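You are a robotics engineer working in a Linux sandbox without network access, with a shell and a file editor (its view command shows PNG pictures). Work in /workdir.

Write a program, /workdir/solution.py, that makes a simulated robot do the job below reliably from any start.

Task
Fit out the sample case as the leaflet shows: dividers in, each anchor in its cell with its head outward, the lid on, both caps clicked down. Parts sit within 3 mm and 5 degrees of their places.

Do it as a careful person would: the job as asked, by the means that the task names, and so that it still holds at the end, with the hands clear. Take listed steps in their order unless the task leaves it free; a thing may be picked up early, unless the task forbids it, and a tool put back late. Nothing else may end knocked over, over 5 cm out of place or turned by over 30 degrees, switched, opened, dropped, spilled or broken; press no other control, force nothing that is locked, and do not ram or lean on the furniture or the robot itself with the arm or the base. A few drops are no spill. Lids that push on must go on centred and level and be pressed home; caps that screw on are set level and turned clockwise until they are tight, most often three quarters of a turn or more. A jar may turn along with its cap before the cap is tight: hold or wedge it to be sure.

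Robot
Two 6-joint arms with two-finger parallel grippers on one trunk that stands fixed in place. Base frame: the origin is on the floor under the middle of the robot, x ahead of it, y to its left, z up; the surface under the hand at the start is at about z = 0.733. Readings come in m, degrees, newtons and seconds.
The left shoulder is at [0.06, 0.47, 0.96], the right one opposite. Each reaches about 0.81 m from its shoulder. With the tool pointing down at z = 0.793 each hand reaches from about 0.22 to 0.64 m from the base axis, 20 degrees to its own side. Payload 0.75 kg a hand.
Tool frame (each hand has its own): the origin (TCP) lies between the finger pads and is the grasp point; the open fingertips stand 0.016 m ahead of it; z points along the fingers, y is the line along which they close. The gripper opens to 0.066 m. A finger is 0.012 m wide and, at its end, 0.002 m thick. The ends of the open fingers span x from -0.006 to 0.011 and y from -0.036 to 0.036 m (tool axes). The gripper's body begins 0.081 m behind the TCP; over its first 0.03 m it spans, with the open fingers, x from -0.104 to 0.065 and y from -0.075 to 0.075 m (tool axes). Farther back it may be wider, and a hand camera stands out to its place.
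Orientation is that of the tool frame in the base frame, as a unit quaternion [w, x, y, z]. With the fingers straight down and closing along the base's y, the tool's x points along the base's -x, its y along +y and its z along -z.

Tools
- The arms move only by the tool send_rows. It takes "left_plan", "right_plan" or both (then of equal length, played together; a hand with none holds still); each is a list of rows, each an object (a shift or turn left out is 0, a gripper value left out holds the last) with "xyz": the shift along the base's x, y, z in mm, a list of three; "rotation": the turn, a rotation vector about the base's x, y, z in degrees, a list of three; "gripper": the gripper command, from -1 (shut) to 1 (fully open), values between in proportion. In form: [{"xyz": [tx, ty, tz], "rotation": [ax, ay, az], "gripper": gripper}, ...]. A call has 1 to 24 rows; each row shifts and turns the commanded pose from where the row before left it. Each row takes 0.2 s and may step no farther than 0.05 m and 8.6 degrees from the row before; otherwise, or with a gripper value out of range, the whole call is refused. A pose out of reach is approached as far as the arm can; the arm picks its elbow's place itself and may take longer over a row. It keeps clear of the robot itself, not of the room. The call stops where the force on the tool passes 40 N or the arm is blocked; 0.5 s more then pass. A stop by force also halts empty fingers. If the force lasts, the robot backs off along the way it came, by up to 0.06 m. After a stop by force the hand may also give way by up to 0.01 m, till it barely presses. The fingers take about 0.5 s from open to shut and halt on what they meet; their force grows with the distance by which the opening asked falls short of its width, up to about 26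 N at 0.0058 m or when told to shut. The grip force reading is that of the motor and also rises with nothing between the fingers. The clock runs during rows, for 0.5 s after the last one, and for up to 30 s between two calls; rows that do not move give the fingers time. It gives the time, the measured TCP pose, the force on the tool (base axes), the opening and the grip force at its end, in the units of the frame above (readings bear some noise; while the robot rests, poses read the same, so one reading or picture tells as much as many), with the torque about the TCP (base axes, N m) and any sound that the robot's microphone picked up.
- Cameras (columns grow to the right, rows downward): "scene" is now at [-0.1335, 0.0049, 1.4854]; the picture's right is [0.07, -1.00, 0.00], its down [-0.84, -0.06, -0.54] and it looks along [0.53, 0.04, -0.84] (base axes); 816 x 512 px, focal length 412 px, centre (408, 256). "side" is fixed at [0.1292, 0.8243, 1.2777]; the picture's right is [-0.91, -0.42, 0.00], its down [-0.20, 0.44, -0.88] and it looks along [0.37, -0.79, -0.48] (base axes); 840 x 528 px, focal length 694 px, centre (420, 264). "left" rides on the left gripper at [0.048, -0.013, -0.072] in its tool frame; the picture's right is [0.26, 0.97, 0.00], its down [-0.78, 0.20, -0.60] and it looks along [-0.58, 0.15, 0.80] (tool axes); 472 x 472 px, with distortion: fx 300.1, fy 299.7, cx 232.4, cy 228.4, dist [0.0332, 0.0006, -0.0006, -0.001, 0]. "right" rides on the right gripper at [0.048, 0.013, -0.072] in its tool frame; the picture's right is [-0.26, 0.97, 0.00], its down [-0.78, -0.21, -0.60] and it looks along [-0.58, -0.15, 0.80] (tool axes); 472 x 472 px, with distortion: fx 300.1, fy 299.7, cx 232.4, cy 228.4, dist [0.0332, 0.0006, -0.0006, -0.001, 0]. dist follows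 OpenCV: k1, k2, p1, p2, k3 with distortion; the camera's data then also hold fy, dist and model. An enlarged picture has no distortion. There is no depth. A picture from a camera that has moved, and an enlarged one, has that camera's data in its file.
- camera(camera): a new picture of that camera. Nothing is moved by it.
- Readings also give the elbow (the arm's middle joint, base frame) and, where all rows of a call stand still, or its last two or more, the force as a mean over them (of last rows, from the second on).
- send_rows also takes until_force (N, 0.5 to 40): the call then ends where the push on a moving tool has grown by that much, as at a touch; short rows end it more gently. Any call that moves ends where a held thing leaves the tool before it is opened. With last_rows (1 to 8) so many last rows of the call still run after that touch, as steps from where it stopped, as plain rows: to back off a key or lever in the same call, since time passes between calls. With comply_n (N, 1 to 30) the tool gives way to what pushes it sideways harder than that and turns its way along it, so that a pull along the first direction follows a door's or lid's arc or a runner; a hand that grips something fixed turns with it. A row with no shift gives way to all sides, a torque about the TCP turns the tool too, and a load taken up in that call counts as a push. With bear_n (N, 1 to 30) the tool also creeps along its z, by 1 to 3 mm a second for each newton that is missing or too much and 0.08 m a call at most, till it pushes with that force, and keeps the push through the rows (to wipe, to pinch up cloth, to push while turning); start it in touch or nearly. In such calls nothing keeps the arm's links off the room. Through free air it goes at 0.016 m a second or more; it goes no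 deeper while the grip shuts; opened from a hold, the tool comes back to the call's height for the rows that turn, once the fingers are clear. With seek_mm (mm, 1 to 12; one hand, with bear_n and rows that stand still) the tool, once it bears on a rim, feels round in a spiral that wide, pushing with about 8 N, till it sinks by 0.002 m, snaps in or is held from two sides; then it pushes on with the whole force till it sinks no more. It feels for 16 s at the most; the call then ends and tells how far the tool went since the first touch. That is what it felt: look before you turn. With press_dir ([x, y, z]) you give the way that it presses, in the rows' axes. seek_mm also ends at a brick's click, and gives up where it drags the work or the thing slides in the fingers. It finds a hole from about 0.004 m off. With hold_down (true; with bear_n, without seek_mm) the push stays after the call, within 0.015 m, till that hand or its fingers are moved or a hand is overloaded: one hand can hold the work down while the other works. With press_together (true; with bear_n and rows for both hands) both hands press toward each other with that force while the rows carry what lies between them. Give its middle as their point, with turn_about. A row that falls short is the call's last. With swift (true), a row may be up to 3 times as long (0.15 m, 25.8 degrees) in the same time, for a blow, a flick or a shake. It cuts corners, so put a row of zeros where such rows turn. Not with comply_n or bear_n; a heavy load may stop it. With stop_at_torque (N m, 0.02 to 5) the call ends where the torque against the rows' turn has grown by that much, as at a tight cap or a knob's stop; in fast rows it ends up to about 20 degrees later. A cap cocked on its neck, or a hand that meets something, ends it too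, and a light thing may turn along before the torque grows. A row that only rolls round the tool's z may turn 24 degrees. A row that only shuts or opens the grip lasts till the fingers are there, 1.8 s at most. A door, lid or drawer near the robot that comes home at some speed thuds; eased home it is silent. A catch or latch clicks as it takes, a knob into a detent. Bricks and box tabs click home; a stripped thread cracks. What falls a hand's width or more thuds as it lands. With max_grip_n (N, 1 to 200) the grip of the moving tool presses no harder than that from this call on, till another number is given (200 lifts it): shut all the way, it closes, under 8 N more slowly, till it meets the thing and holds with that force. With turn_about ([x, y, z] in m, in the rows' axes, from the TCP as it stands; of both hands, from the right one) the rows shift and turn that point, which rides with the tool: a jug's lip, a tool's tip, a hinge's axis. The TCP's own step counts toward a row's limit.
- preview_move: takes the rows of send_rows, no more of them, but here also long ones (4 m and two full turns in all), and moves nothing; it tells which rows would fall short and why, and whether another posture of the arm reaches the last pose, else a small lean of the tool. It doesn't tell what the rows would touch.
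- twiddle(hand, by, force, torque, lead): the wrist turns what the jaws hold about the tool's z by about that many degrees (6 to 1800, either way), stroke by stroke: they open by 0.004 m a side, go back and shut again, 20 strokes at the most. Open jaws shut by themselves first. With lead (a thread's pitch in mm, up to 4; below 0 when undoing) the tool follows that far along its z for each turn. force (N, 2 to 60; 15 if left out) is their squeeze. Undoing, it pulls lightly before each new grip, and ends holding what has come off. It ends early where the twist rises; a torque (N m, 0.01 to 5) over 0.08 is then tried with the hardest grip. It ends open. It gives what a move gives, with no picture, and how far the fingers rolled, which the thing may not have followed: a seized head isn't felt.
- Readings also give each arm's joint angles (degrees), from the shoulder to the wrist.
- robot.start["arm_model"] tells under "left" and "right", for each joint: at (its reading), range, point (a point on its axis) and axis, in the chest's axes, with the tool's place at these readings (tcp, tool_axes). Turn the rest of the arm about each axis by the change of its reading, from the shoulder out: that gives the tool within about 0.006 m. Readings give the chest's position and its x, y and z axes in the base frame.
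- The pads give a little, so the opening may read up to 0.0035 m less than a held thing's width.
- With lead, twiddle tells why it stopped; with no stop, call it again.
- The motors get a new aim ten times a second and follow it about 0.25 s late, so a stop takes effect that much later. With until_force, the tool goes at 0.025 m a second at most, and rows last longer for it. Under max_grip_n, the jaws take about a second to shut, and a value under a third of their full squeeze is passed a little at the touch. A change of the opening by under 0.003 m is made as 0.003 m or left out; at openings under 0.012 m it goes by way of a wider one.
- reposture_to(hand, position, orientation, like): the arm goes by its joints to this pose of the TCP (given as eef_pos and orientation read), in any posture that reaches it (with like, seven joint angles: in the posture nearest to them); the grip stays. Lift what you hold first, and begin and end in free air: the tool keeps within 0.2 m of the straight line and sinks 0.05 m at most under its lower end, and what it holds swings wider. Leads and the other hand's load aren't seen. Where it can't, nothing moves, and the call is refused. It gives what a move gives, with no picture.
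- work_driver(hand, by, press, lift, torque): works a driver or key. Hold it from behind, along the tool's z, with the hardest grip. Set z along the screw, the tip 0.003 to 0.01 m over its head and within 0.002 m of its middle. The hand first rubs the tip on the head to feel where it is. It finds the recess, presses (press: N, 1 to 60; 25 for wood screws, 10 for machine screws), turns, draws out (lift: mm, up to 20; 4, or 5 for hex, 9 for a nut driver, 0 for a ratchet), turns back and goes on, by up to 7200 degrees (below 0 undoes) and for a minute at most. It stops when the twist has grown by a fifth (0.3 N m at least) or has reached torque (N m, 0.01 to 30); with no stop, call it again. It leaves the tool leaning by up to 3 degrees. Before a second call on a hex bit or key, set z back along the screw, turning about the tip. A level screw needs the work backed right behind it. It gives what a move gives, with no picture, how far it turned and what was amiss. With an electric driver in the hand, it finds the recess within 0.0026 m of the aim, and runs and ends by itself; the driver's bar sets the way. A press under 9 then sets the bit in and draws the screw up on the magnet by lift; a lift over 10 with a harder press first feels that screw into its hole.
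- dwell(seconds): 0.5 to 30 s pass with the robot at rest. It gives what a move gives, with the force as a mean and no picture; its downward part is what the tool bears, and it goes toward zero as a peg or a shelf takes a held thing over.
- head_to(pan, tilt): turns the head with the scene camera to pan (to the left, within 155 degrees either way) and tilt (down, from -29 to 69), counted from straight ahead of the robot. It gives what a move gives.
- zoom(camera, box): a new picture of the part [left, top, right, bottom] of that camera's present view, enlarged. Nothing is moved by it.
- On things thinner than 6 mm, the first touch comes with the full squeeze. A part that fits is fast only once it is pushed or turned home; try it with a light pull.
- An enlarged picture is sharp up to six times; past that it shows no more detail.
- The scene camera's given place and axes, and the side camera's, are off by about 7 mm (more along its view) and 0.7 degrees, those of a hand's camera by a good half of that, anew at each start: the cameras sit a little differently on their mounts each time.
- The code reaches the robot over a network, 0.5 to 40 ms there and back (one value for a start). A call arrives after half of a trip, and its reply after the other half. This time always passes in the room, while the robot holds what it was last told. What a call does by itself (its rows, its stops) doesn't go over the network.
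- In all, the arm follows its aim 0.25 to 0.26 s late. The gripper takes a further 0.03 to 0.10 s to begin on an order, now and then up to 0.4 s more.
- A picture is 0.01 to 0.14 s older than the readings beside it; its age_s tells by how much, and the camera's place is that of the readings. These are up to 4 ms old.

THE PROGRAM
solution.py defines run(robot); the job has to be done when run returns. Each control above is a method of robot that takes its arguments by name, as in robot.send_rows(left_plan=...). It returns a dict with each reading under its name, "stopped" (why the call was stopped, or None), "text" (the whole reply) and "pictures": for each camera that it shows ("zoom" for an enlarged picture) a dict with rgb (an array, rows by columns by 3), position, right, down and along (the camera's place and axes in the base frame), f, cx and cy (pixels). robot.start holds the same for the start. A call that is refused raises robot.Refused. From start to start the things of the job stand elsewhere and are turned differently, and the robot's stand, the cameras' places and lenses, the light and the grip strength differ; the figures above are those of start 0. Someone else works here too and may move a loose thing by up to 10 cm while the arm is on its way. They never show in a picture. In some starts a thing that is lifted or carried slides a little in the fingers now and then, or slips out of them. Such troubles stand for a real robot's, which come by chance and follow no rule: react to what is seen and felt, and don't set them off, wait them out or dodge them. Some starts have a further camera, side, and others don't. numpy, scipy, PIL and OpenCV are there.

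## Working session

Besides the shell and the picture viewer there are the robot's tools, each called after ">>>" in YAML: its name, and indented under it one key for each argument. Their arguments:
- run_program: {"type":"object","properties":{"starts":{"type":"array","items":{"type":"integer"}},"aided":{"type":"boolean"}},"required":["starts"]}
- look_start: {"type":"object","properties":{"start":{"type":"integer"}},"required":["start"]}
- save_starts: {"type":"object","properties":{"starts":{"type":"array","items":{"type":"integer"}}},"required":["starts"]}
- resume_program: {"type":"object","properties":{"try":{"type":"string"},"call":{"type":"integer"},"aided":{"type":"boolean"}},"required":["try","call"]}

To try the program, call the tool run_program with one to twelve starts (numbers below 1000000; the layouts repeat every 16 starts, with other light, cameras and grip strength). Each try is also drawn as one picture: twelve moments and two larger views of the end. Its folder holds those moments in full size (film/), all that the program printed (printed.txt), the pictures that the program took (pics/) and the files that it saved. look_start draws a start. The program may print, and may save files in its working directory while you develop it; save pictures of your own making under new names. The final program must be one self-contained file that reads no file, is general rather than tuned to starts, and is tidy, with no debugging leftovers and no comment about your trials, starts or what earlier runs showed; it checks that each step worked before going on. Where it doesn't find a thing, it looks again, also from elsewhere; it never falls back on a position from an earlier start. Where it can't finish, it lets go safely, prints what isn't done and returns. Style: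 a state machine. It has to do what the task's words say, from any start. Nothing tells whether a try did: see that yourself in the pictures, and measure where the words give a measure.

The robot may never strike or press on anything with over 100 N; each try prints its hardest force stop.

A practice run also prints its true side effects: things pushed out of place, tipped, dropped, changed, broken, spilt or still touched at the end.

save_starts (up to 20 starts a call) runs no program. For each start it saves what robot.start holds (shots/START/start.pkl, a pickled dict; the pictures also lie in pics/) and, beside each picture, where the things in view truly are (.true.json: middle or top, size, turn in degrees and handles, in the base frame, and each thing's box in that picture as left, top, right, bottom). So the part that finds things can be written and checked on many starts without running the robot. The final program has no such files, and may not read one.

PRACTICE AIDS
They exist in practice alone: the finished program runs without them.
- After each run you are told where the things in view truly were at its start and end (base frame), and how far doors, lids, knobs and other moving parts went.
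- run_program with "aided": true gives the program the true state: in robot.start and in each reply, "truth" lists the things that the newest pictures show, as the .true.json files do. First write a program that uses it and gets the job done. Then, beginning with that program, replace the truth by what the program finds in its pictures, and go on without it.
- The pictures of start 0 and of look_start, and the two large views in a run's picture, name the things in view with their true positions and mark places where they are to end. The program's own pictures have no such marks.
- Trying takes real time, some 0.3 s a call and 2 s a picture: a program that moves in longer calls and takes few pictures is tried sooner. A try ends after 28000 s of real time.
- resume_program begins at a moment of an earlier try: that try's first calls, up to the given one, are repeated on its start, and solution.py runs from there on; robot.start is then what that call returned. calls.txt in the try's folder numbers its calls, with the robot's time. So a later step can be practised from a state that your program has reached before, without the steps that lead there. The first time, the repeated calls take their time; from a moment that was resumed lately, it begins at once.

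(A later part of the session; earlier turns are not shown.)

```bash
cd /workdir && cat src/80_bench.py; for s in 2 3 5; do echo "== $s"; tail -22 runs/022_start$s/printed.txt | cut -c1-160 | grep -v '~~\|\^\^' | tail -9; done
```

```text
# ---------------------------------------------------------------------------------------------- bench

TILES = [box((x, x + 390), (y, y + 440), (0, 40)) for x in (150, 500) for y in (-640, -220, 200)]
HAND_PLAY = spread(2, 2, 2, 0.6, 0.6, 0.6)
SLIDES = [shift(x=-5), shift(x=5)]
SLIPS = [shift(x=x) @ turn(y=angle * DEG) for x in (0, -11, 11) for angle in (0, -7, 7, -15, 15, -25, 25)][1:]
SEEN = 0.5  # the share of its outline by which a thing counts as seen


class Bench:
    """Knows where the things on the table are, and keeps that up to date by looking."""

    def __init__(self, link, arms):
        self.link, self.arms = link, arms
        self.leaflet, self.case = Leaflet("leaflet", leaflet_shape()), Case("case", case_shape())
        self.rack, self.lid = Rack("rack", rack_shape()), Lid("lid", lid_shape())
        self.dividers = [Divider(self.rack, slot) for slot in range(5)]
        self.anchors = [Anchor(metal, head) for metal in CELL_X for head in CELL_Y]
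        self.caps = [Cap(f"{which} cap", cap_shape()) for which in ("first", "second")]
        self.kit = [*self.dividers, *self.anchors, self.lid, *self.caps]
        self.parts = [self.leaflet, self.case, self.rack, *self.kit]
        self.table, self.levelled, self.label_seen = None, False, False
        self.link.act("head_to", pan=0, tilt=52)
        picture = self.link.picture("scene")
        self.camera = Camera("scene", picture, raised(given_pose(picture), -USUAL_TABLE_HEIGHT))
        self.platform = Body("platform", platform_shape(), inverse(given_pose(picture)), self.camera)
        View(self.camera, picture)

    def found(self):
        return [part for part in self.parts if part.known()]

    def scenery(self):
        return [part for part in self.found() if all(part is not arm.held for arm in self.arms)]

    def group(self, part):
        """A part and what lies in it."""
        return [other for other in self.parts if other is part or other.found and other.parent is part]

    def free_seats(self, part):
        return [seat for seat in part.seats
                if not any(type(other) is type(part) and other.sits_in(seat) for other in self.kit if other is not part)]

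    def bodies(self):
        return self.found() + [self.platform] + [body for arm in self.arms for body in arm.bodies]

    def close_up(self, points):
        return View(self.camera, self.link.picture("scene", self.camera.box_around(points)))

    def case_views(self, arms):
        """Close-ups of the case by the head's camera and by those of parked arms."""
        views = [self.close_up(self.case.corners(35))]
        self.follow(self.case, views[0])
        for arm in arms:
            arm.update()
            view = arm.view(apply(self.case.world(), box((-135, 135), (-100, 100), (0, 70))))
            if self.locate_hand(arm, view, 600):
                views.append(view)
        return views

    # Finding things

    def survey(self):
        """Looks over the whole table with the head's camera."""
        overview = Overview([self.close_up(tile) for tile in TILES], self.table)
        self.confirm([part for part in self.scenery() if part.parent is None], overview.views)
        if not self.case.found:
            self.find(self.case, overview)
        if not self.case.found:
            raise Setback("the case is not in sight")
        if all(arm.calibrated for arm in self.arms):
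            self.inspect()
        self.find_missing(overview)
        self.confirm([part for part in self.scenery() if part.parent is self.rack], overview.views)

    def confirm(self, parts, views):
        """Forgets the things that should be in sight and are not."""
        for part in parts:
            fit = Fit(views, self.group(part), self.bodies(), {part: part.play * 4}, 4)
            if len(fit.misfits()) > 20 and fit.share() < SEEN:
                fit.undo()
                part.found = False

    def inspect(self):
        """Looks into the case from three sides: at its label, at what should be there, and for what has gone missing."""
        views = self.case_views(self.arms)
        hands = {view.camera.parent: HAND_PLAY for view in views[1:]}
        Fit(views, self.scenery(), self.bodies(), {self.case: self.case.play, **hands}, 3)
        if not any(anchor.seated() for anchor in self.anchors):
            self.read_label(views)
        for part in self.kit:
            if part.found and part.parent is self.case:
                fit = self.refit(part, part, views, part.play * 6, [])
                part.found = len(fit.misfits()) < 20 or fit.share() > SEEN
        for part in self.kit:
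            if not part.found:
                self.find_in_case(part, views)

    def read_label(self, views):
        """Turns the case's frame, if need be, so that the label is on its -y wall."""
        votes = 0
        for side, view in itertools.product((-1, 1), views):
            spots = apply(self.case.world(), box(range(-50, 51, 4), [side * CASE_Y], (12, 15, 22, 25)))
            local = apply(inverse(view.camera.world()), spots)
            pixels = view.pixels(local)
            seen = view.contains(pixels, 2) & (np.abs(view.cast(pixels, self.bodies())[0] - local[:, 2]) < 1)
            facing = side * unit((inverse(self.case.world()) @ view.camera.world())[:3, 3] - [0, side * CASE_Y, 0])[1]
            if seen.sum() > 30 and facing > 0.2:
                red = view.tints(view.sample(pixels[None, seen]))[0, :, :2].sum(axis=1) > 0.5
                votes += side * facing * np.clip(red.mean() / 0.25 - 1, -1, 2)
        self.label_seen = self.label_seen or abs(votes) > 0.1
        if votes > 0.1:
            for part in self.parts:
                if part.parent is self.case:
                    part.pose = HALF_TURN @ part.pose
            self.case.pose = self.case.pose @ HALF_TURN

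    def find_in_case(self, part, views):
        results = [(0.6, None)]
        for seat in self.free_seats(part):
            part.pose, part.parent, part.found = seat, self.case, True
            fit = self.refit(part, part, views, spread(3, 3, 4, 3, 3, 2), part.perches)
            results.append((fit.share() * (fit.matches() > 25), part.pose))
        pose = max(results, key=first)[1]
        part.found = pose is not None
        if part.found:
            part.pose = pose

    def find_missing(self, overview):
        for part in (self.rack, self.lid, self.leaflet):
            if not part.found:
                self.find(part, overview)
        if not self.levelled:
            self.level(overview)
        for metal in CELL_X:
            self.find_anchors([a for a in self.anchors if a.metal == metal and not a.found], overview)
        for cap in self.caps:
            if not cap.found:
                self.find(cap, overview)

    def level(self, overview):
        """Corrects the head camera's height and tilt so that the big things lie flat on the table."""
        free = {part: spread(20, 20, rz=2) if part.parent is None else spread(2, 0.3) for part in self.found()}
        for reach in (6, 3):
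            Fit(overview.views, [part for part in self.found() if part is not self.leaflet], self.bodies(),
                {**free, self.camera: spread(3, 3, 15, 1, 1, 1)}, reach)
        overview.layers.clear()
        self.table = overview.table = overview.find_table()
        self.levelled = True

    def try_spot(self, part, spot, views):
        """Fits a part that is not found yet at a spot. Gives the share of its outline seen there, and its pose."""
        targets, free = self.group(part), {part: spread(8, 8, rz=6)}
        if not self.levelled:
            free[self.camera] = spread(0, 0, 15)
        reaches, results = (25, 12, 4) if part.shape.high[1] > 50 else (12, 4), []
        for lie in part.lies:
            part.place(spot @ lie)
            fits = [Fit(views, targets, self.bodies() + targets, free, reach) for reach in reaches]
            results.append((fits[-1].share(), part.pose))
            fits[0].undo()
        return max(results, key=first)

    def find(self, part, overview):
        """Seeks a part by its own colours, and then as anything that covers as much of the table."""
        plan = [apply(inverse(part.world()), member.corners()) * [1, 1, 0] for member in self.group(part)]
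        for pattern in (part.pattern, [(ANY_COLOUR, plan)]):
            for spot, _ in overview.search(pattern, part.height, self.bodies(), 3, part.turns):
                share, part.pose = self.try_spot(part, spot, overview.views)
                if share > SEEN:
                    part.found = True
                    self.label_seen &= part is not self.case or any(anchor.seated() for anchor in self.anchors)
                    return

    def find_anchors(self, anchors, overview):
        """Finds anchors of one metal, and tells them apart by their outlines."""
        if not anchors:
            return
        spots = overview.search(anchors[0].pattern, Anchor.height, self.bodies(), len(anchors) + 1, Anchor.turns)
        results = []
        for spot, _ in spots:
            views = overview.views
            if views[0].camera is self.camera:
                views = [self.close_up(apply(spot, patch(60, 20)))]
            results.append([self.try_spot(anchor, spot, views) for anchor in anchors])
        shares = np.array([[share for share, _ in row] for row in results]).reshape(-1, len(anchors))
        for row, column in zip(*linear_sum_assignment(-np.maximum(shares, 0.6))):
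            anchors[column].pose, anchors[column].found = results[row][column][1], shares[row, column] > 0.6

    # Looking from a hand

    def locate_hand(self, arm, view, depth=200):
        """Fits a hand's pose to what its camera sees at about that depth. Tells whether it fitted."""
        doubt, predicted = arm.calibration.doubt(arm.drive.joints()), arm.hand.pose
        deviations = np.repeat([np.sqrt(np.trace(doubt[k:k + 3, k:k + 3]) / 3) for k in (0, 3)], 3)
        reach = min(25.0, 2.5 * (deviations[0] + depth * deviations[3]))
        guesses = np.random.default_rng(0).multivariate_normal(np.zeros(6), 2 * doubt, 24 if deviations[0] > 4 else 0)
        results = []
        for guess in [np.zeros(6), *guesses]:
            arm.hand.pose = moved(predicted, guess)
            for distance in (reach, 8) if reach > 8 else (reach,):
                fit = Fit([view], self.scenery(), self.bodies(), {arm.hand: deviations}, distance)
            results.append((fit.share(), arm.hand.pose))
            if fit.share() > 0.7:
                break
        share, pose = max(results, key=first)
        arm.hand.pose = pose if share > 0.4 else predicted
        return share > 0.4

    def refit(self, part, frame, views, play, guesses, far_guesses=()):
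        """Fits a part by moving a frame, from where that is and from guesses around it. Gives the best fit."""
        start, results = frame.pose, []
        for guess, enough in [(g, 0.93) for g in (np.eye(4), *guesses)] + [(g, 0.7) for g in far_guesses]:
            if results and max(results, key=first)[0] > enough:
                break
            frame.pose = start @ guess
            for reach in (5, 3):
                fit = Fit(views, [part], self.bodies(), {frame: play}, reach)
            results.append((fit.share() - 0.01 * bool(results), frame.pose, fit))
        _, frame.pose, fit = max(results, key=first)
        return fit

    def follow(self, part, view):
        """Refits a thing that may have shifted a little on the table, in a view of the head's camera."""
        before, results = part.pose, []
        for reach in (3, 12, 25):
            part.pose = before
            Fit([view], [part], self.bodies(), {part: spread(reach, reach, rz=reach / 3)}, reach)
            fit = Fit([view], [part], self.bodies(), {part: spread(1, 1, rz=0.3)}, 3)
            if len(fit.misfits()) < 20 or fit.share() > 0.72:
                return
            results.append((fit.share(), part.pose))
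        share, part.pose = max(results, key=first)
        if share < SEEN:
            part.pose = before
            raise Setback(f"the {part.name} is not where it was")

    def look(self, arm, part=None):
        """Measures the hand, the part that it holds or is about to take, and what lies around them."""
        around = arm.hand.pose[:3, 3] if part is None else part.middle()
        at_case = part is not None and norm(around - self.case.middle()) < 170
        views = [arm.view()] + (self.case_views([other for other in self.arms if other is not arm]) if at_case else
                                [self.close_up(apply(shift(*around[:2], 30), patch(130, 200)))])
        free = {other: other.play for other in self.scenery()}
        free.update({view.camera.parent: HAND_PLAY for view in views if view.camera is not self.camera})
        if not self.locate_hand(arm, views[0]) and part is None:
            raise Setback(f"the {arm.side} camera does not see what it should")
        if part is not None:
            if part is arm.held:
                fit = self.refit(part, arm.grip, views, spread(3, 0.4, 3, 1, 4, 0.5), SLIDES, SLIPS)
                free[arm.grip] = spread(1, 0.3, 1, 0.5, 1, 0.3)
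            else:
                fit = self.refit(part, part, views, part.play * 6, SLIDES)
            if fit.share() < 0.4:
                raise Setback(f"the {part.name} is not where it was")
        fit = Fit(views, self.found(), self.bodies(), free, 3)
        arm.seen_at(fit.covariance(arm.hand))
        return fit

    def search(self, arm):
        """Looks for missing things with the camera of a hand."""
        view = arm.view()
        self.locate_hand(arm, view)
        overview = Overview([view])
        self.table = overview.table = overview.table | self.table
        self.find_missing(overview)



== 2
  File "solution.py", line 661, in paint
    cv2.fillConvexPoly(grid, cv2.convexHull(corners), float(value), shift=4)
cv2.error: OpenCV(4.12.0) /io/opencv/modules/imgproc/src/drawing.cpp:2404: error: (-215:Assertion failed) points.checkVector(2, CV_32S) >= 0 in function 'fillCo

 875 1168 END wall 1316 cpu 249



                                                                                                                                                                
== 3
  File "solution.py", line 661, in paint
    cv2.fillConvexPoly(grid, cv2.convexHull(corners), float(value), shift=4)
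cv2.error: OpenCV(4.12.0) /io/opencv/modules/imgproc/src/drawing.cpp:2404: error: (-215:Assertion failed) points.checkVector(2, CV_32S) >= 0 in function 'fillCo

1550 2203 END wall 2495 cpu 576



                                                                                                                                                                
== 5
  File "solution.py", line 661, in paint
    cv2.fillConvexPoly(grid, cv2.convexHull(corners), float(value), shift=4)
cv2.error: OpenCV(4.12.0) /io/opencv/modules/imgproc/src/drawing.cpp:2404: error: (-215:Assertion failed) points.checkVector(2, CV_32S) >= 0 in function 'fillCo

 891 1163 END wall 1385 cpu 304



                                                                                                                                                                
```

```bash
cd /workdir && cat src/40_overview.py; cat src/85_plans.py
```

```text
# ------------------------------------------------------------------------------------- table overview

GRID_STEP, GRID_ORIGIN, GRID_SHAPE = 2.5, np.array([100.0, -720.0]), (330, 576)


def cells_of(points):
    """The rows and columns of the table grid under the points."""
    cells = np.rint((np.asarray(points)[..., :2] - GRID_ORIGIN) / GRID_STEP).astype(int)
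    return tuple(np.moveaxis(np.clip(cells, 0, np.array(GRID_SHAPE) - 1), -1, 0))


def paint(grid, points, value, origin=GRID_ORIGIN):
    """Fills the convex hull of the points, as seen from above."""
    corners = np.rint((points[:, 1::-1] - origin[::-1]) / GRID_STEP * 16).astype(np.int32)
    cv2.fillConvexPoly(grid, cv2.convexHull(corners), float(value), shift=4)


def grown(grid, distance):
    size = 2 * int(round(distance / GRID_STEP)) + 1
    return cv2.dilate(grid.astype(np.float32), cv2.getStructuringElement(cv2.MORPH_ELLIPSE, (size, size)))


def patch(half_x, half_y, x=0.0, y=0.0):
    return box((x - half_x, x + half_x), (y - half_y, y + half_y), [0])


class Overview:
    """The table as seen from above, put together from views of one camera."""

    def __init__(self, views, table=None):
        self.views, self.layers = views, {}
        self.table = self.find_table() if table is None else table

    def colours(self, height):
        """The colour seen at each cell of a level plane."""
        if height not in self.layers:
            places = np.dstack([np.dstack(np.indices(GRID_SHAPE)) * GRID_STEP + GRID_ORIGIN,
                                np.full(GRID_SHAPE, height)])
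            tint = np.full(GRID_SHAPE + (3,), 9, np.float32)
            for view in self.views:
                pixels = view.project(places)
                seen = view.contains(pixels, 1)
                tint[seen] = view.tints(view.sample(pixels)[seen])
            distance = np.array([unlikeness(tint, PALETTE[colour]) + 2 * np.log(PALETTE[colour, 3:6].prod() / 3e-4)
                                 for colour in range(PAPER)])
            self.layers[height] = np.where(distance.min(axis=0) < 30, distance.argmin(axis=0), UNKNOWN)
        return self.layers[height]

    def find_table(self):
        """The cells that lie on the table."""
        green = cv2.erode(np.uint8(self.colours(0) == TABLE), np.ones((5, 5), np.uint8))
        _, labels, stats, _ = cv2.connectedComponentsWithStats(green)
        cells = np.argwhere((labels > 0) & (stats[labels, cv2.CC_STAT_AREA] > 2000))
        grid = np.zeros(GRID_SHAPE, np.float32)
        paint(grid, cells * GRID_STEP + GRID_ORIGIN, 1)
        return grid > 0

    def covered(self, bodies, height):
        """The cells of a level plane at which the bodies are seen."""
        grid, eye = np.zeros(GRID_SHAPE, np.float32), self.views[0].camera.world()[:3, 3]
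        for body in bodies:
            pose = body.world()
            for piece in body.shape.pieces:
                rays = apply(pose, piece) - eye
                if rays[:, 2].max() < 0:
                    paint(grid, eye + rays * (height - eye[2]) / np.minimum(rays[:, 2:], -20), 1)
        return grown(grid, 3) > 0

    def search(self, pattern, height, known, count=1, turns=60):
        """The likeliest poses of a pattern, best first, each with a score of up to 1.

        The pattern lists colours and patches: these colours are on these patches and not around them.
        """
        free = ~self.covered(known, height)
        evidence = [(np.isin(self.colours(height), colours) & free).astype(np.float32) for colours, _ in pattern]
        radius = max(np.linalg.norm(np.vstack(patches), axis=1).max() for _, patches in pattern)
        half = int(radius / GRID_STEP) + 8
        best, best_yaw = np.zeros(GRID_SHAPE, np.float32), np.zeros(GRID_SHAPE)
        for yaw in np.arange(turns * len(pattern)) * np.pi / turns:
            score = 0
            for seen, (_, patches) in zip(evidence, pattern):
                inside = np.zeros((2 * half + 1,) * 2, np.float32)
                for corners in patches:
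                    paint(inside, apply(turn(z=yaw), corners), 1, np.full(2, -half * GRID_STEP))
                around = grown(inside, 16) - grown(inside, 7)
                score = score + cv2.filter2D(seen, -1, inside / inside.sum() - around / around.sum()) / len(pattern)
            best_yaw[score > best] = yaw
            best = np.maximum(best, score)
        found, best = [], best * self.table
        while len(found) < count and best.max() > 0.15:
            cell = np.unravel_index(best.argmax(), GRID_SHAPE)
            pose = shift(*(np.array(cell) * GRID_STEP + GRID_ORIGIN)) @ turn(z=best_yaw[cell])
            found.append((pose, float(best[cell])))
            size = np.abs(np.vstack([corners for _, patches in pattern for corners in patches])).max(axis=0)
            paint(best, apply(pose, patch(size[0] + 14, size[1] + 12)), 0)
        return found

# ---------------------------------------------------------------------------------------------- plans

Plan = collections.namedtuple("Plan", "arm part grasp target final")
Plan.__doc__ = "Which arm takes which part how, and its target: a seat in the case if final, else a pose on the table."

MAX_STRAIN = 1.13


class Planner:
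    """Chooses grasps, places and ways that the arms can manage without touching anything else."""

    def __init__(self, bench):
        self.bench, self.arms = bench, bench.arms
        self.palm = palm_shape().wireframe(14)
        self.fingers = {k: finger_shape(k, BLACK).wireframe(4) for k in (-1, 1)}

    def free_arms(self):
        return [arm for arm in self.arms if not arm.held]

    def hand_points(self, gap):
        return np.vstack([self.palm] + [points + [0, k * gap / 2, 0] for k, points in self.fingers.items()])

    def clearance(self, points, ignore=(), limit=20.0):
        """How near the points come to the things on the table and to the robot's platform."""
        return min(body.shape.distance(apply(inverse(body.world()), points), limit)
                   for body in self.bench.scenery() + [self.bench.platform] if body not in ignore)

    def effort(self, arm, pose, gap, ignore):
        """What speaks against holding the hand so: strain and lack of room."""
        strain = arm.chain.strain(pose)
        if strain > MAX_STRAIN:
            return np.inf
        points = apply(pose, self.hand_points(gap))
        room = min(self.clearance(points, ignore), points[:len(self.palm), 2].min())
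        return strain ** 2 + max(0, 1 - room / 8) ** 2 * 3 if room > 0 else np.inf

    def picks(self, part, grasps, count=100, ignore=()):
        """The cheapest ways to get at a part, each as its cost, the arm and the grasp."""
        for arm in self.arms:
            if arm.held is part:
                return [(0, arm, arm.plan.grasp._replace(pose=inverse(part.world()) @ arm.hand.pose))]
        picks = []
        for grasp, arm in itertools.product(sorted(grasps, key=lambda grasp: grasp.cost), self.free_arms()):
            if len(picks) == count and grasp.cost > picks[-1][0]:
                break
            cost = grasp.cost + self.effort(arm, part.world() @ grasp.pose, grasp.gap, [part, *ignore])
            if cost < np.inf:
                picks = sorted(picks + [(cost, arm, grasp)], key=first)[:count]
        return picks

    def plans(self, part, targets, final):
        """Yields the ways to take a part to targets, given as (handicap, pose), the easiest first.

        The poses are seats in the case if final, else they are counted from the table.
        """
        picks = self.picks(part, part.grasps(final), 100 if final else 16)
        options = sorted(((cost + handicap, arm, grasp, target) for cost, arm, grasp in picks
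                          for handicap, target in targets), key=first)
        ready = []
        for cost, arm, grasp, target in options:
            while ready and ready[0][0] <= cost:
                yield ready.pop(0)[1]
            if final:
                put = raised(part.hand_for(self.bench.case.world() @ target, grasp.pose), 24)
            else:
                put = part.hand_for(target, grasp.pose)
            cost += self.effort(arm, put, grasp.width if final else grasp.gap, [part])
            cost += 0.03 * norm(difference(put, part.world() @ grasp.pose)[3:])
            if cost < np.inf:
                ready = sorted(ready + [(cost, Plan(arm, part, grasp, target, final))], key=first)
        yield from (plan for _, plan in ready)

    def seats_for(self, part, case_pose):
        """The free seats for a part. Of two loose caps, each gets the pin on its side."""
        seats = self.bench.free_seats(part)
        if isinstance(part, Cap) and all(cap.found for cap in self.bench.caps):
            side = part.middle()[1] - np.mean([cap.middle()[1] for cap in self.bench.caps])
            return [max(seats, key=lambda seat: side * (case_pose @ seat)[1, 3])]
        return seats

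    def seat_plan(self, part, seats=None):
        seats = seats or self.seats_for(part, self.bench.case.pose)
        return next(self.plans(part, [(0, seat @ symmetry) for seat in seats for symmetry in part.symmetries], True), None)

    def touch_plan(self, part):
        """A way to put the fingertips on a part that is in its seat."""
        for _, arm, grasp in self.picks(part, part.touches()):
            return Plan(arm, part, grasp, next(filter(part.sits_in, part.seats)), True)
        raise Setback(f"no hand reaches the {part.name}")

    def free_places(self, part, keep_clear):
        """Poses on the table, with handicaps, in which a part is easy to take and off the patches to keep clear."""
        taken = np.float32(~self.bench.table)
        taken[:cells_of([225, 0])[0]] = 1
        for other in self.bench.found():
            if other is not part:
                paint(taken, other.corners(12 if other.shape.high[2] > 25 else 0), 1)
        for points in keep_clear:
            paint(taken, points, 1)
        room = cv2.distanceTransform(np.uint8(taken == 0), cv2.DIST_L2, 5) * GRID_STEP
        spots = np.array(list(itertools.product(range(260, 720, 10), range(-600, 601, 10))), float)
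        stretch = np.min([np.linalg.norm(spots - arm.chain.shoulder[:2], axis=1) for arm in self.arms], axis=0)
        way = np.linalg.norm(spots - part.middle()[:2], axis=1)
        places = []
        for yaw in np.arange(-180, 180, 30) * DEG:
            lie = turn(z=yaw_of(part.world()) + yaw) @ part.lies[0]
            line = apply(lie, np.linspace(*part.ends(), 7))[:, :2]
            free = np.minimum(room[cells_of(spots[:, None] + line)].min(axis=1) + 10, room[cells_of(spots)])
            cost = way / 500 + np.maximum(0, 50 - free) / 15 + np.maximum(0, stretch - 490) / 60
            cost[(free < 30) | (way < 25) | (stretch > 700) | (stretch < 240)] = np.inf
            while cost.min() < np.inf:
                places.append((cost.min(), shift(*spots[cost.argmin()]) @ lie))
                cost[np.linalg.norm(spots - spots[cost.argmin()], axis=1) < 55] = np.inf
        return places

    def aside_plan(self, part, case_poses, keep_clear=()):
        """A way to set a part down so that it can go on to one of its seats once the case is in its last pose.

        Failing that, it is a way to bring the part nearer, or to remove a neighbour that keeps the hands from it.
        """
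        case, lid = self.bench.case, self.bench.lid
        if not self.picks(part, part.grasps(False), 1):
            neighbour, hand = self.hindrance(part, len(keep_clear))
            return self.aside_plan(neighbour, case_poses, [*keep_clear, hand])
        places = self.free_places(part, [*keep_clear, *(apply(pose, patch(PIN_X + 20, CASE_Y + 20)) for pose in case_poses)])
        if isinstance(part, Cap) and lid.parent is case:
            places += [(1, lid.world() @ shift(x, y, LID_PANE) @ turn(z=yaw * DEG))
                       for x in (-40, 40) for y in (-50, 50) for yaw in range(0, 360, 30)]
        seats, fallback, dead_ends = self.seats_for(part, case_poses[-1]), None, []
        for plan in self.plans(part, places, False):
            if all(norm(difference(plan.target, other) / spread(150, 150, 30, 40, 40, 40)) > 1 for other in dead_ends):
                with part.imagined_at(plan.target), case.imagined_at(case_poses[-1]):
                    if self.seat_plan(part, seats):
                        return plan
                fallback = fallback or plan
                dead_ends += [plan.target @ symmetry for symmetry in part.symmetries]
        if not fallback:
            raise Setback(f"there is no place for the {part.name}")
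        return fallback

    def hindrance(self, part, depth):
        """The small part that lies most in the way of taking a part, and the points of the hand that would take it."""
        others = [other for other in self.bench.scenery()
                  if isinstance(other, (Anchor, Cap)) and other.parent is None and other is not part]
        picks = self.picks(part, part.grasps(False), 1, others)
        if not picks or depth > 2:
            raise Setback(f"no hand reaches the {part.name}")
        _, _, grasp = picks[0]
        hand = apply(part.world() @ grasp.pose, self.hand_points(grasp.gap))
        return min(others, key=lambda other: other.shape.distance(apply(inverse(other.world()), hand), 20)), hand

    def route(self, arm, goal):
        """Waypoints to a goal: up, across at the lowest height that is clear, and down."""
        points, start = self.hand_points(arm.gap), arm.hand.pose
        if arm.held:
            points = np.vstack([points, apply(arm.grip.pose @ arm.held.pose, arm.held.bounds)])
        for height in (65, 90, 120, 160):
            ends = [arm.within_reach(raised(pose, max(0, height - apply(pose, points)[:, 2].min())))
                    for pose in (start, goal)]
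            poses = [arm.chain.forward(joints)[0] for joints in arm.path(ends[1:], 40, ends[0])]
            if self.clearance(np.vstack([apply(pose, points) for pose in poses])) > 14:
                break
        return ends

    # Moving the case

    def case_stretch(self, pose):
        """How far the arms must stretch, leaning the hands a little, to fill the case at a pose."""
        def stretch(part_middles, points, give):
            arm = min(self.arms, key=lambda arm: norm(arm.chain.shoulder - np.mean(part_middles, axis=0)))
            offsets = np.abs(apply(inverse(pose), arm.chain.shoulder) - points)[:, :2]
            return np.linalg.norm(np.maximum(offsets - give, 0), axis=1).max()

        bench = self.bench
        return max(stretch([anchor.middle() for anchor in bench.anchors[:1]], patch(55.5, 72), (55, 0)),
                   stretch([bench.rack.middle()], patch(0, 54), (55, 0)),
                   stretch([bench.rack.middle()], patch(0, 0), (0, 35)))

    def case_way(self):
        """The poses through which to slide the case into reach, and the small parts that lie in that way."""
        bench, start = self.bench, self.bench.case.world()
        others = [part for part in bench.found() if bench.case not in part.lineage()]
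        outlines = [apply(part.world(), part.bounds[part.bounds[:, 2] == part.shape.low[2]]) for part in others]
        points, firsts = np.vstack(outlines), np.cumsum([0] + [len(outline) for outline in outlines[:-1]])
        small = np.array([isinstance(part, (Anchor, Cap)) for part in others])

        def gaps(pose):
            return np.minimum.reduceat(Case.distances(apply(inverse(pose), points)), firsts)

        def cost_of(goal, margin=0):
            cells, feet = apply(goal, patch(55.5, 72)), apply(goal, patch(CASE_X - 30 - margin, CASE_Y - 35 - margin))
            if cells[:, 0].min() < 274 - margin or not bench.table[cells_of(feet)].all():
                return np.inf
            return max(self.case_stretch(goal), 545) + norm(difference(goal, start) / spread(40, 40, 40, 10, 10, 10))

        goals = [shift(x, y) @ turn(z=yaw_of(start) + yaw * DEG)
                 for x in range(345, 430, 8) for y in range(-80, 101, 10) for yaw in range(-90, 91, 10)]
        best, margins = (cost_of(start, 12) - 8, [start], []), np.minimum(gaps(start) - 2, 12)
        for cost, goal in sorted(((cost_of(goal), goal) for goal in goals), key=first):
            if cost >= best[0]:
                break
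            for lag, swerve in ((1, 0), (2, 0), (0.6, 0), (1, -40), (1, 40)):
                way = [shift(y=swerve * np.sin(t * np.pi))
                       @ moved(start, difference(goal, start) * np.repeat([t, t ** lag], 3)) for t in np.arange(11) / 10]
                blocking = (np.min([gaps(pose) for pose in way], axis=0) < margins) | (gaps(goal) < 20)
                total = cost + 4 * blocking.sum() + abs(lag - 1) + abs(swerve) / 10
                if total < best[0] and not np.any(blocking & ~small):
                    best = total, way, list(itertools.compress(others, blocking))
        return best[1:]

    def case_plan(self, way):
        """The hold on a wall of the case with which an arm gets farthest along a way, and that part of the way."""
        case, options = self.bench.case, []
        for arm, grasp in itertools.product(self.free_arms(), case.grasps(False)):
            count = next((i for i, pose in enumerate(way) if arm.chain.stretch(pose @ grasp.pose) > 595), len(way))
            if count > 2:
                lever = np.cross(grasp.pose[:3, 3], unit((inverse(way[0]) @ way[count - 1] @ grasp.pose - grasp.pose)[:3, 3]))
                options.append((grasp.cost + abs(lever[2]) / 80 + (len(way) - count) / 2, arm, grasp, count))
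        best_cost, best = np.inf, None
        for cost, arm, grasp, count in sorted(options, key=first):
            for i in (0, count - 1, count // 2):
                if cost < best_cost:
                    with case.imagined_at(way[i]):
                        cost += self.effort(arm, way[i] @ grasp.pose, grasp.gap, [case]) / 2
            if cost < best_cost:
                best_cost, best = cost, Plan(arm, case, grasp, way[:count], False)
        if not best:
            raise Setback("no hand reaches the case")
        return best
```

```bash
cd /workdir && cat tmp/common.py tmp/m3.py ev.sh; cat dev.py | head -90
```

```text
def _look(s,f,arm,part=None):
    say('look',arm.side[0],part.name if part else '',*['%.2f'%v for v in [f.share(p,c) for p in (None,part) for c in (arm.camera,s.camera,s.arms[arm is s.arms[0]].camera)]],'dh',(difference(arm.hand.pose,s._h)/U).round(1),*(('grip',(difference(arm.grip.pose,PINCH)/U).round(1)) if arm.held else ())); overlay(f,'')
hook(Bench,'look',after=_look,before=lambda s,arm,part=None:setattr(s,'_h',arm.hand.pose))
hook(Arm,'go',after=lambda s,r,*g,**k:say('  go',g[-1][:3,3].round(0),'miss',(difference(s.hand.pose,g[-1])/U).round(1)))
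hook(Arm,'set_gap',after=lambda s,r,g:say('  gap',round(g,1),'->',round(s.gap,1),s.drive.reading('finger_force')))
hook(Arm,'press',after=lambda s,r,g:say('  pressed',g,r,s.hand.pose[:3,3],[(np.array(l[2][s.side+'_eef_pos'])*1000).round(1).tolist() for l in RB.log[-3:]],RB.log[-3][2][s.side+'_force']))
hook(Worker,'sink',after=lambda s,r,p,*h:say('  sink',h,s.miss(p).round(1).ravel()))
def true_of(part):
    if not RB.truth: return
    C=tpose(RB.truth['wooden sample case']); C[2,3]=RB.truth['wooden sample case']['foot_top_z'][0]*1000
    T=RB.whites if 'long' in part.name else [RB.truth.get({'cross divider':'red cross divider'}.get(part.name,part.name))]
    if T[0] is None: return
    me=apply(inverse(B.case.world()),part.middle()); L=min((inverse(C)@tpose(t) for t in T),key=lambda L:norm(L[:3,3]-me))
    return min(((L[:3,3]-apply(s,(part.shape.low+part.shape.high)/2)).round(1) for s in part.seats),key=norm)
def seen_of(p): return min((p.miss(s) for s in p.seats),key=norm).round(1).ravel() if p.parent is B.case and p.found else None
hook(Worker,'seat',after=lambda s,r,p:say('SEATED',p.part.name,seen_of(p.part),'true',true_of(p.part)),before=lambda s,p:say('SEAT',p.part.name,p.arm.side,(np.arcsin(p.grasp.pose[2,:2])/DEG).round()))
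hook(Worker,'set_aside',before=lambda s,p:say('ASIDE',p.part.name,p.arm.side,p.part.middle().round(),(np.arcsin(p.grasp.pose[2,:2])/DEG).round(),p.target[:3,3].round()))
hook(Worker,'slide_case',before=lambda s,p:say('SLIDE',p.arm.side,p.grasp.pose[:3,3].round(),len(p.target),[(*t[:2,3].round().tolist(),round(yaw_of(t)/DEG)) for t in (p.target[0],p.target[-1])]))
hook(Worker,'roll_to_centre',before=lambda s,p:setattr(s,'_o',(p.part.off_centre().round(1),true_of(p.part))),after=lambda s,r,p:say('ROLLED',p.part.name,p.arm.side,p.grasp.gap,*s._o,'->',Anchor.off_centre(p.part).round(1),true_of(p.part)))
hook(Worker,'click_down',after=lambda s,r,p:say('CLICKED',p.part.name,p.arm.side,r,seen_of(p.part)))
hook(Bench,'survey',before=lambda s:snap(s,'survey'),after=lambda s,r:say('SURVEY missing',[p.name for p in s.parts if not p.known()],'case',s.case.pose[:2,3].round(),round(yaw_of(s.case.pose)/DEG),s.label_seen,RB.truth.get('wooden sample case',{}).get('yaw')))
def _insp(s,r):
    A=[a for a in s.anchors if a.seated()]
    if A: say('INSPECT x',np.array([a.off_centre()[0] for a in A]).round(1),'y',np.array([a.off_centre()[1] for a in A]).round(1),'not seated',[p.name for p in s.kit if not p.seated()][:4],*[seen_of(p) for p in s.kit[-3:] if p.parent is s.case])
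    if A and RB.truth: say('   TRUE x',np.array([true_of(a)[0] for a in A]),'y',np.array([true_of(a)[1] for a in A]))
hook(Bench,'inspect',before=lambda s:snap(s,'inspect'),after=_insp)
hook(Bench,'search',before=lambda s,a:snap(s,'search',a.side),after=lambda s,r,a:say('SEARCH',a.side,'missing',[p.name for p in s.parts if not p.known()]))
def _init(s,r,rb):
    global B,P,W,J
    J,B,P,W=s,s.bench,s.planner,s.worker
hook(Job,'__init__',after=_init)
hook(Job,'run',after=lambda s,r:say('RESULT undone',[p.name for p in s.undone()]))

_hover=Worker.hover; _let=Worker.let_go
def variant(p): return (B.anchors.index(p)+int(RB.start['left_eef_pos'][0]*1e4))%4
def hover(s,plan,h,tol):
    if h==DROP_HEIGHT and isinstance(plan.part,Anchor): h=(11,8,11,6.5)[variant(plan.part)]
    _hover(s,plan,h,tol)
def let_go(s,plan,gap):
    arm,part=plan.arm,plan.part
    if not(plan.final and isinstance(part,Anchor)): return _let(s,plan,gap)
    v=variant(part); m=(s.miss(plan)@B.case.world()[:3,:3]).mean(0).round(1); g=lambda x:{'gripper':x/33-1}; g0=arm.gap; h0=arm.hand.pose
    if v==1: arm.play([g(g0-4.6),{},{},g(g0-1.5),{},{},g(g0+1.6),{},{}])
    elif v==2: arm.play([g(0),{},{}],max_grip_n=4); arm.play([g(gap),{},{}],max_grip_n=4)
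    else: arm.play([g(gap),{}])
    say('X release',v,m,'gap %.1f %.1f'%(g0,arm.gap),arm.drive.reading('finger_force'),'hand',(difference(arm.hand.pose,h0)/U).round(1))
    if v==2: arm.play([{}],max_grip_n=200)
    if arm.gap<g0+1.0: arm.set_gap(gap)
    arm.plan,part.pose,part.parent=None,plan.target,B.case; arm.rise(30)
Worker.hover=hover; Worker.let_go=let_go
def touches(self):
    gap=7*(B.anchors.index(self)%2)
    return [Grasp(pinch((self.waist,0,SLEEVE_RADIUS-gap/8+5*np.sin(abs(lean)*DEG)),yaw,lean,depth=0),0,gap,abs(lean)/40) for yaw in (0,180) for lean in (0,-9,9,-17,17,-24,24,-32)]
Anchor.touches=touches
_check=Job.check_anchors
def check(s):
    if not hasattr(s,'_x'):
        s._x=1
        for a in B.arms: W.park(a)
        B.inspect()
        for k,a in enumerate(B.anchors):
            if abs(a.off_centre()[1])<2 and k in (1,2,3,4,5,8):
                a.off_centre=lambda a=a,k=k:Anchor.off_centre(a)+[0,3.5*(-1)**(k//2)]
                try: W.roll_to_centre(P.touch_plan(a))
                finally: del a.off_centre
    return _check(s)
Job.check_anchors=check
#!/bin/bash
# ev.sh RUN [pattern]: event lines of all starts
for d in /workdir/runs/$1*; do echo "== $(basename $d)"; grep -E "${2:-Setback|Giving|Not done|CRASH|Error|RESULT|STOPPED|END}" $d/printed.txt | cut -c1-${3:-190}; done

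# ------------------------------------------------------------------------------- development only
import pickle as _pk, time as _time, traceback as _tb, sys as _sys
np.set_printoptions(precision=2, suppress=True, linewidth=220)
U = spread(1, 1, 1, 1, 1, 1)
class Log:
    def __init__(s, robot):
        s.r = robot; s.log = [('start', {}, s.strip(robot.start))]; s.start = robot.start; s.Refused = robot.Refused; s.last = robot.start; s.tag = ''; s.truth = {}; s.note(robot.start)
    def note(s, r):
        T = r.get('truth') or []
        for t in T:
            if 'white' not in t['name']: s.truth[t['name']] = t
        s.whites = [t for t in T if 'white' in t['name']] or getattr(s, 'whites', [])
    def strip(s, r):
        o = {k: v for k, v in r.items() if k != 'pictures'}
        o['pictures'] = {c: {**{k: v for k, v in p.items() if k != 'rgb'}, 'shape': p['rgb'].shape} for c, p in r.get('pictures', {}).items()}
        return o
    def __getattr__(s, n):
        def f(**k):
            t = _time.time()
            r = getattr(s.r, n)(**k)
            o = s.strip(r); o['wall'] = _time.time() - t; o['tag'] = s.tag
            s.log.append((n, k, o))
            if 'left_eef_pos' in r: s.last = r
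            if r.get('pictures'): s.note(r)
            for l in r['text'].split('\n'):
                if 'sound' in l.lower() or 'heard' in l.lower(): say('   SOUND', l)
            if r.get('stopped'): say('   STOPPED', r['stopped'])
            return r
        return f
    def save(s): _pk.dump(s.log, open('log.pkl', 'wb'))
def say(*a): print('%4d %4.0f' % (len(RB.log) - 1, RB.last['time']), *a)
def overlay(fit, name):
    ims = []
    for view in dict.fromkeys(o.view for o in fit.outlines):
        im = np.uint8(np.clip(view.rgb[..., ::-1] * 1.25, 0, 255)).copy()
        for o in fit.outlines:
            if o.view is view:
                for p, m in zip(view.project(apply(o.body.world(), o.points)), o.misfit):
                    cv2.circle(im, (int(p[0] * 8), int(p[1] * 8)), 6, (0, 255, 0) if abs(m) < 1.5 else (255, 0, 255), -1, cv2.LINE_AA, 3)
        ims.append(cv2.copyMakeBorder(im, 0, 512 - len(im), 0, 0, cv2.BORDER_CONSTANT))
    if ims: cv2.imwrite('o%04d%s.jpg' % (len(RB.log) - 1, name), np.hstack(ims), [cv2.IMWRITE_JPEG_QUALITY, 80])
def tpose(t): return shift(*np.array(t['centre']) * 1000) @ turn(z=t['yaw'] * DEG)
def hook(cls, name, after=None, before=None):
    real = getattr(cls, name)
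    def f(self, *a, **k):
        if before: before(self, *a, **k)
        r = real(self, *a, **k)
        if after: after(self, r, *a, **k)
        return r
    setattr(cls, name, f)
def compare(bench):
    if not RB.truth: return
    P = [(a, RB.truth[a.name]) for a in bench.anchors if a.found and a.name in RB.truth]
    A = np.array([a.world()[:2, 3] for a, t in P]) @ [1, 1j]; B = np.array([t['centre'][:2] for a, t in P]) @ [1000, 1000j]
    r = np.sum((A - A.mean()) * np.conj(B - B.mean())); r /= abs(r)
    say('vs truth: mm', np.abs(A - A.mean() - (B - B.mean()) * r).round(1), 'deg', np.array([wrap(yaw_of(a.world()) - np.angle(r) - t['yaw'] * DEG) / DEG for a, t in P]).round(0))
_real_run = globals().get('run')
def run(robot):
    global RB
    RB = Log(robot); t = _time.time(); c = _time.process_time()
    try: (globals().get('main') or _real_run)(RB)
    except Exception: print('CRASH'); _tb.print_exc(file=_sys.stdout)
    say('END wall %.0f cpu %.0f' % (_time.time() - t, _time.process_time() - c))
    RB.save(); print('\n' * 3 + ' ' * 2500)
def frames_of(b):
    F = {p.name: p for p in b.parts}; F['scene'] = b.camera; F['platform'] = b.platform
    for a in b.arms: F.update({a.side + k: getattr(a, k) for k in ('hand', 'forearm', 'camera', 'grip')}); F.update({a.side + 'f%d' % i: f for i, f in enumerate(a.fingers)})
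    return F
def snap(b, *what):
    F = frames_of(b); N = {id(f): n for n, f in F.items()}
    RB.log[-1][2].setdefault('snap', []).append(dict(what=what, frames={n: (f.pose, N.get(id(f.parent)), getattr(f, 'found', None), getattr(f, 'table_tint', None)) for n, f in F.items()},
        arms={a.side: (a.calibration.errors, a.calibration.covariance, a.correction, N.get(id(a.held))) for a in b.arms}, table=b.table))
hook(Bench, 'look', before=lambda s, arm, part=None, *a, **k: snap(s, 'look', arm.side, part and part.name, a, k))
```

```bash
cd /workdir && grep -n "SEAT lid" runs/022_start0/printed.txt; awk '/SEAT lid/{f=1} f' runs/022_start0/printed.txt | grep -v " go \| look " | cut -c1-260 | head -70
```

```text
838:1287 1810 SEAT lid right [24.  0.]
1287 1810 SEAT lid right [24.  0.]
1302 1836   gap 0 -> 11.6 25.6
1326 1873   sink (15.700000000000003, 8.700000000000003) [ 0.3 -0.4 11.   0.2 -0.4  9.7]
1330 1878   sink (2.700000000000003,) [ 0.4  0.5  5.7 -0.1  0.5  5.9]
1334 1883   sink (-1,) [-0.4 -0.4  1.9 -0.6 -0.4  2.1]
1337 1890   pressed 5 False [342.04  31.94  61.91] [[337.9, 43.1, 795.6], [337.9, 42.9, 795.7], [337.7, 43.1, 796.8]] [3.5, 3.5, 2.2]
1338 1891   gap 29.6 -> 29.6 0.0
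1342 1893 SEATED lid [ 0.5 -1.   0.   0.5 -0.8 -0. ] true None
1342 1893 ASIDE first cap left [632.  25.   9.] [-45.   0.] [490. 230.   0.]
1356 1918   gap 0 -> 19.0 25.7
1364 1932   gap 36 -> 36.0 0.2
1367 1934 SEAT first cap left [0. 0.]
1384 1960   gap 0 -> 19.0 25.8
1399 1977   sink (12.200000000000003, 5.200000000000003) [ 0.2 -0.4  5.7  0.3 -0.2  5.7]
1403 1981   sink (-0.7999999999999972,) [ 0.4 -0.9  1.9  0.1 -1.3  1.9]
1407 1985   sink (-1,) [ 0.4 -0.9  1.9  0.2 -1.   1.9]
1410 1991   pressed 5 False [363.71 164.49  61.27] [[359.0, 165.6, 794.8], [359.0, 165.5, 795.1], [359.0, 165.5, 795.1]] [-0.9, -0.1, 10.8]
1411 1992   gap 33.0 -> 33.0 0.0
1415 1994 SEATED first cap [ 0.3 -0.1  0.   0.3 -0.1  0. ] true None
1432 2020   pressed 10 False [362.6  156.95  75.06] [[358.6, 159.5, 808.6], [358.2, 160.1, 809.0], [357.9, 160.4, 809.1]] [3.5, -3.4, 15.2]
1435 2025   pressed 16 False [361.49 158.05  74.86] [[357.7, 160.3, 808.8], [357.4, 160.9, 808.9], [356.8, 161.5, 808.9]] [-0.8, 2.1, 18.3]
1436 2028    SOUND heard: snap
1438 2030   pressed 22 False [360.99 158.85  73.96] [[357.1, 161.4, 807.6], [356.9, 161.7, 807.8], [356.3, 162.3, 808.0]] [-2.0, 1.0, 22.9]
1441 2037   pressed 28 False [360.38 159.73  73.86] [[356.5, 161.9, 807.6], [355.7, 163.2, 807.9], [355.7, 163.2, 807.9]] [2.4, -1.9, 28.7]
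1444 2044   pressed 33 False [360.08 160.03  73.87] [[356.0, 162.7, 807.5], [355.4, 163.5, 807.8], [355.4, 163.5, 807.9]] [3.7, -4.9, 34.8]
1448 2046 CLICKED first cap left False [0.8 0.2 0.  0.8 0.2 0. ]
1464 2070   pressed 10 False [358.9  152.33  74.32] [[355.8, 156.6, 807.7], [355.6, 156.9, 807.9], [355.4, 157.5, 807.9]] [2.0, -2.5, 16.5]
1467 2075   pressed 16 False [359.59 153.23  74.61] [[355.3, 157.6, 807.7], [354.5, 158.3, 807.8], [356.1, 158.4, 808.2]] [3.5, -3.1, 18.0]
1470 2081   pressed 22 False [359.39 153.32  74.22] [[356.2, 158.1, 807.6], [356.4, 157.9, 807.8], [355.9, 158.5, 807.8]] [2.5, -0.7, 25.1]
1473 2087   pressed 28 False [358.68 154.81  74.21] [[356.0, 158.4, 807.6], [355.1, 160.1, 807.8], [355.2, 160.0, 807.8]] [2.4, -1.2, 29.1]
1476 2094   pressed 33 False [358.77 156.19  74.51] [[355.5, 159.7, 807.4], [355.3, 161.4, 808.1], [355.3, 161.4, 808.1]] [5.4, -3.9, 35.2]
1480 2096 CLICKED first cap left False [0.7 0.  0.  0.7 0.  0. ]
1499 2127   pressed 10 False [358.81 163.82  73.54] [[355.9, 163.3, 807.6], [356.1, 163.2, 807.8], [355.6, 163.7, 807.8]] [-2.1, 1.3, 14.7]
1502 2132   pressed 16 False [359.32 164.02  73.74] [[355.6, 163.6, 807.6], [355.2, 164.9, 807.8], [356.1, 163.9, 808.0]] [2.6, -2.2, 19.1]
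1505 2137   pressed 22 False [358.33 165.13  73.55] [[355.8, 164.1, 807.7], [355.1, 164.9, 807.8], [355.1, 165.0, 807.8]] [0.9, -1.7, 23.7]
1508 2144   pressed 28 False [358.35 165.13  73.55] [[355.0, 164.8, 807.6], [355.1, 165.0, 807.8], [355.1, 165.0, 807.8]] [1.4, -3.6, 30.5]
1511 2151   pressed 33 False [358.37 165.15  73.44] [[355.0, 164.8, 807.5], [355.1, 165.0, 807.7], [355.1, 165.0, 807.7]] [4.3, -2.7, 33.2]
1515 2153 CLICKED first cap left False [0.6 0.1 0.  0.6 0.1 0. ]
Giving up: could not click down the first cap.
Not done: first cap, second cap.
1517 2166 RESULT undone ['first cap', 'second cap']
1517 2166 END wall 2497 cpu 534



                                                                                                                                                                                                                                                                    
```

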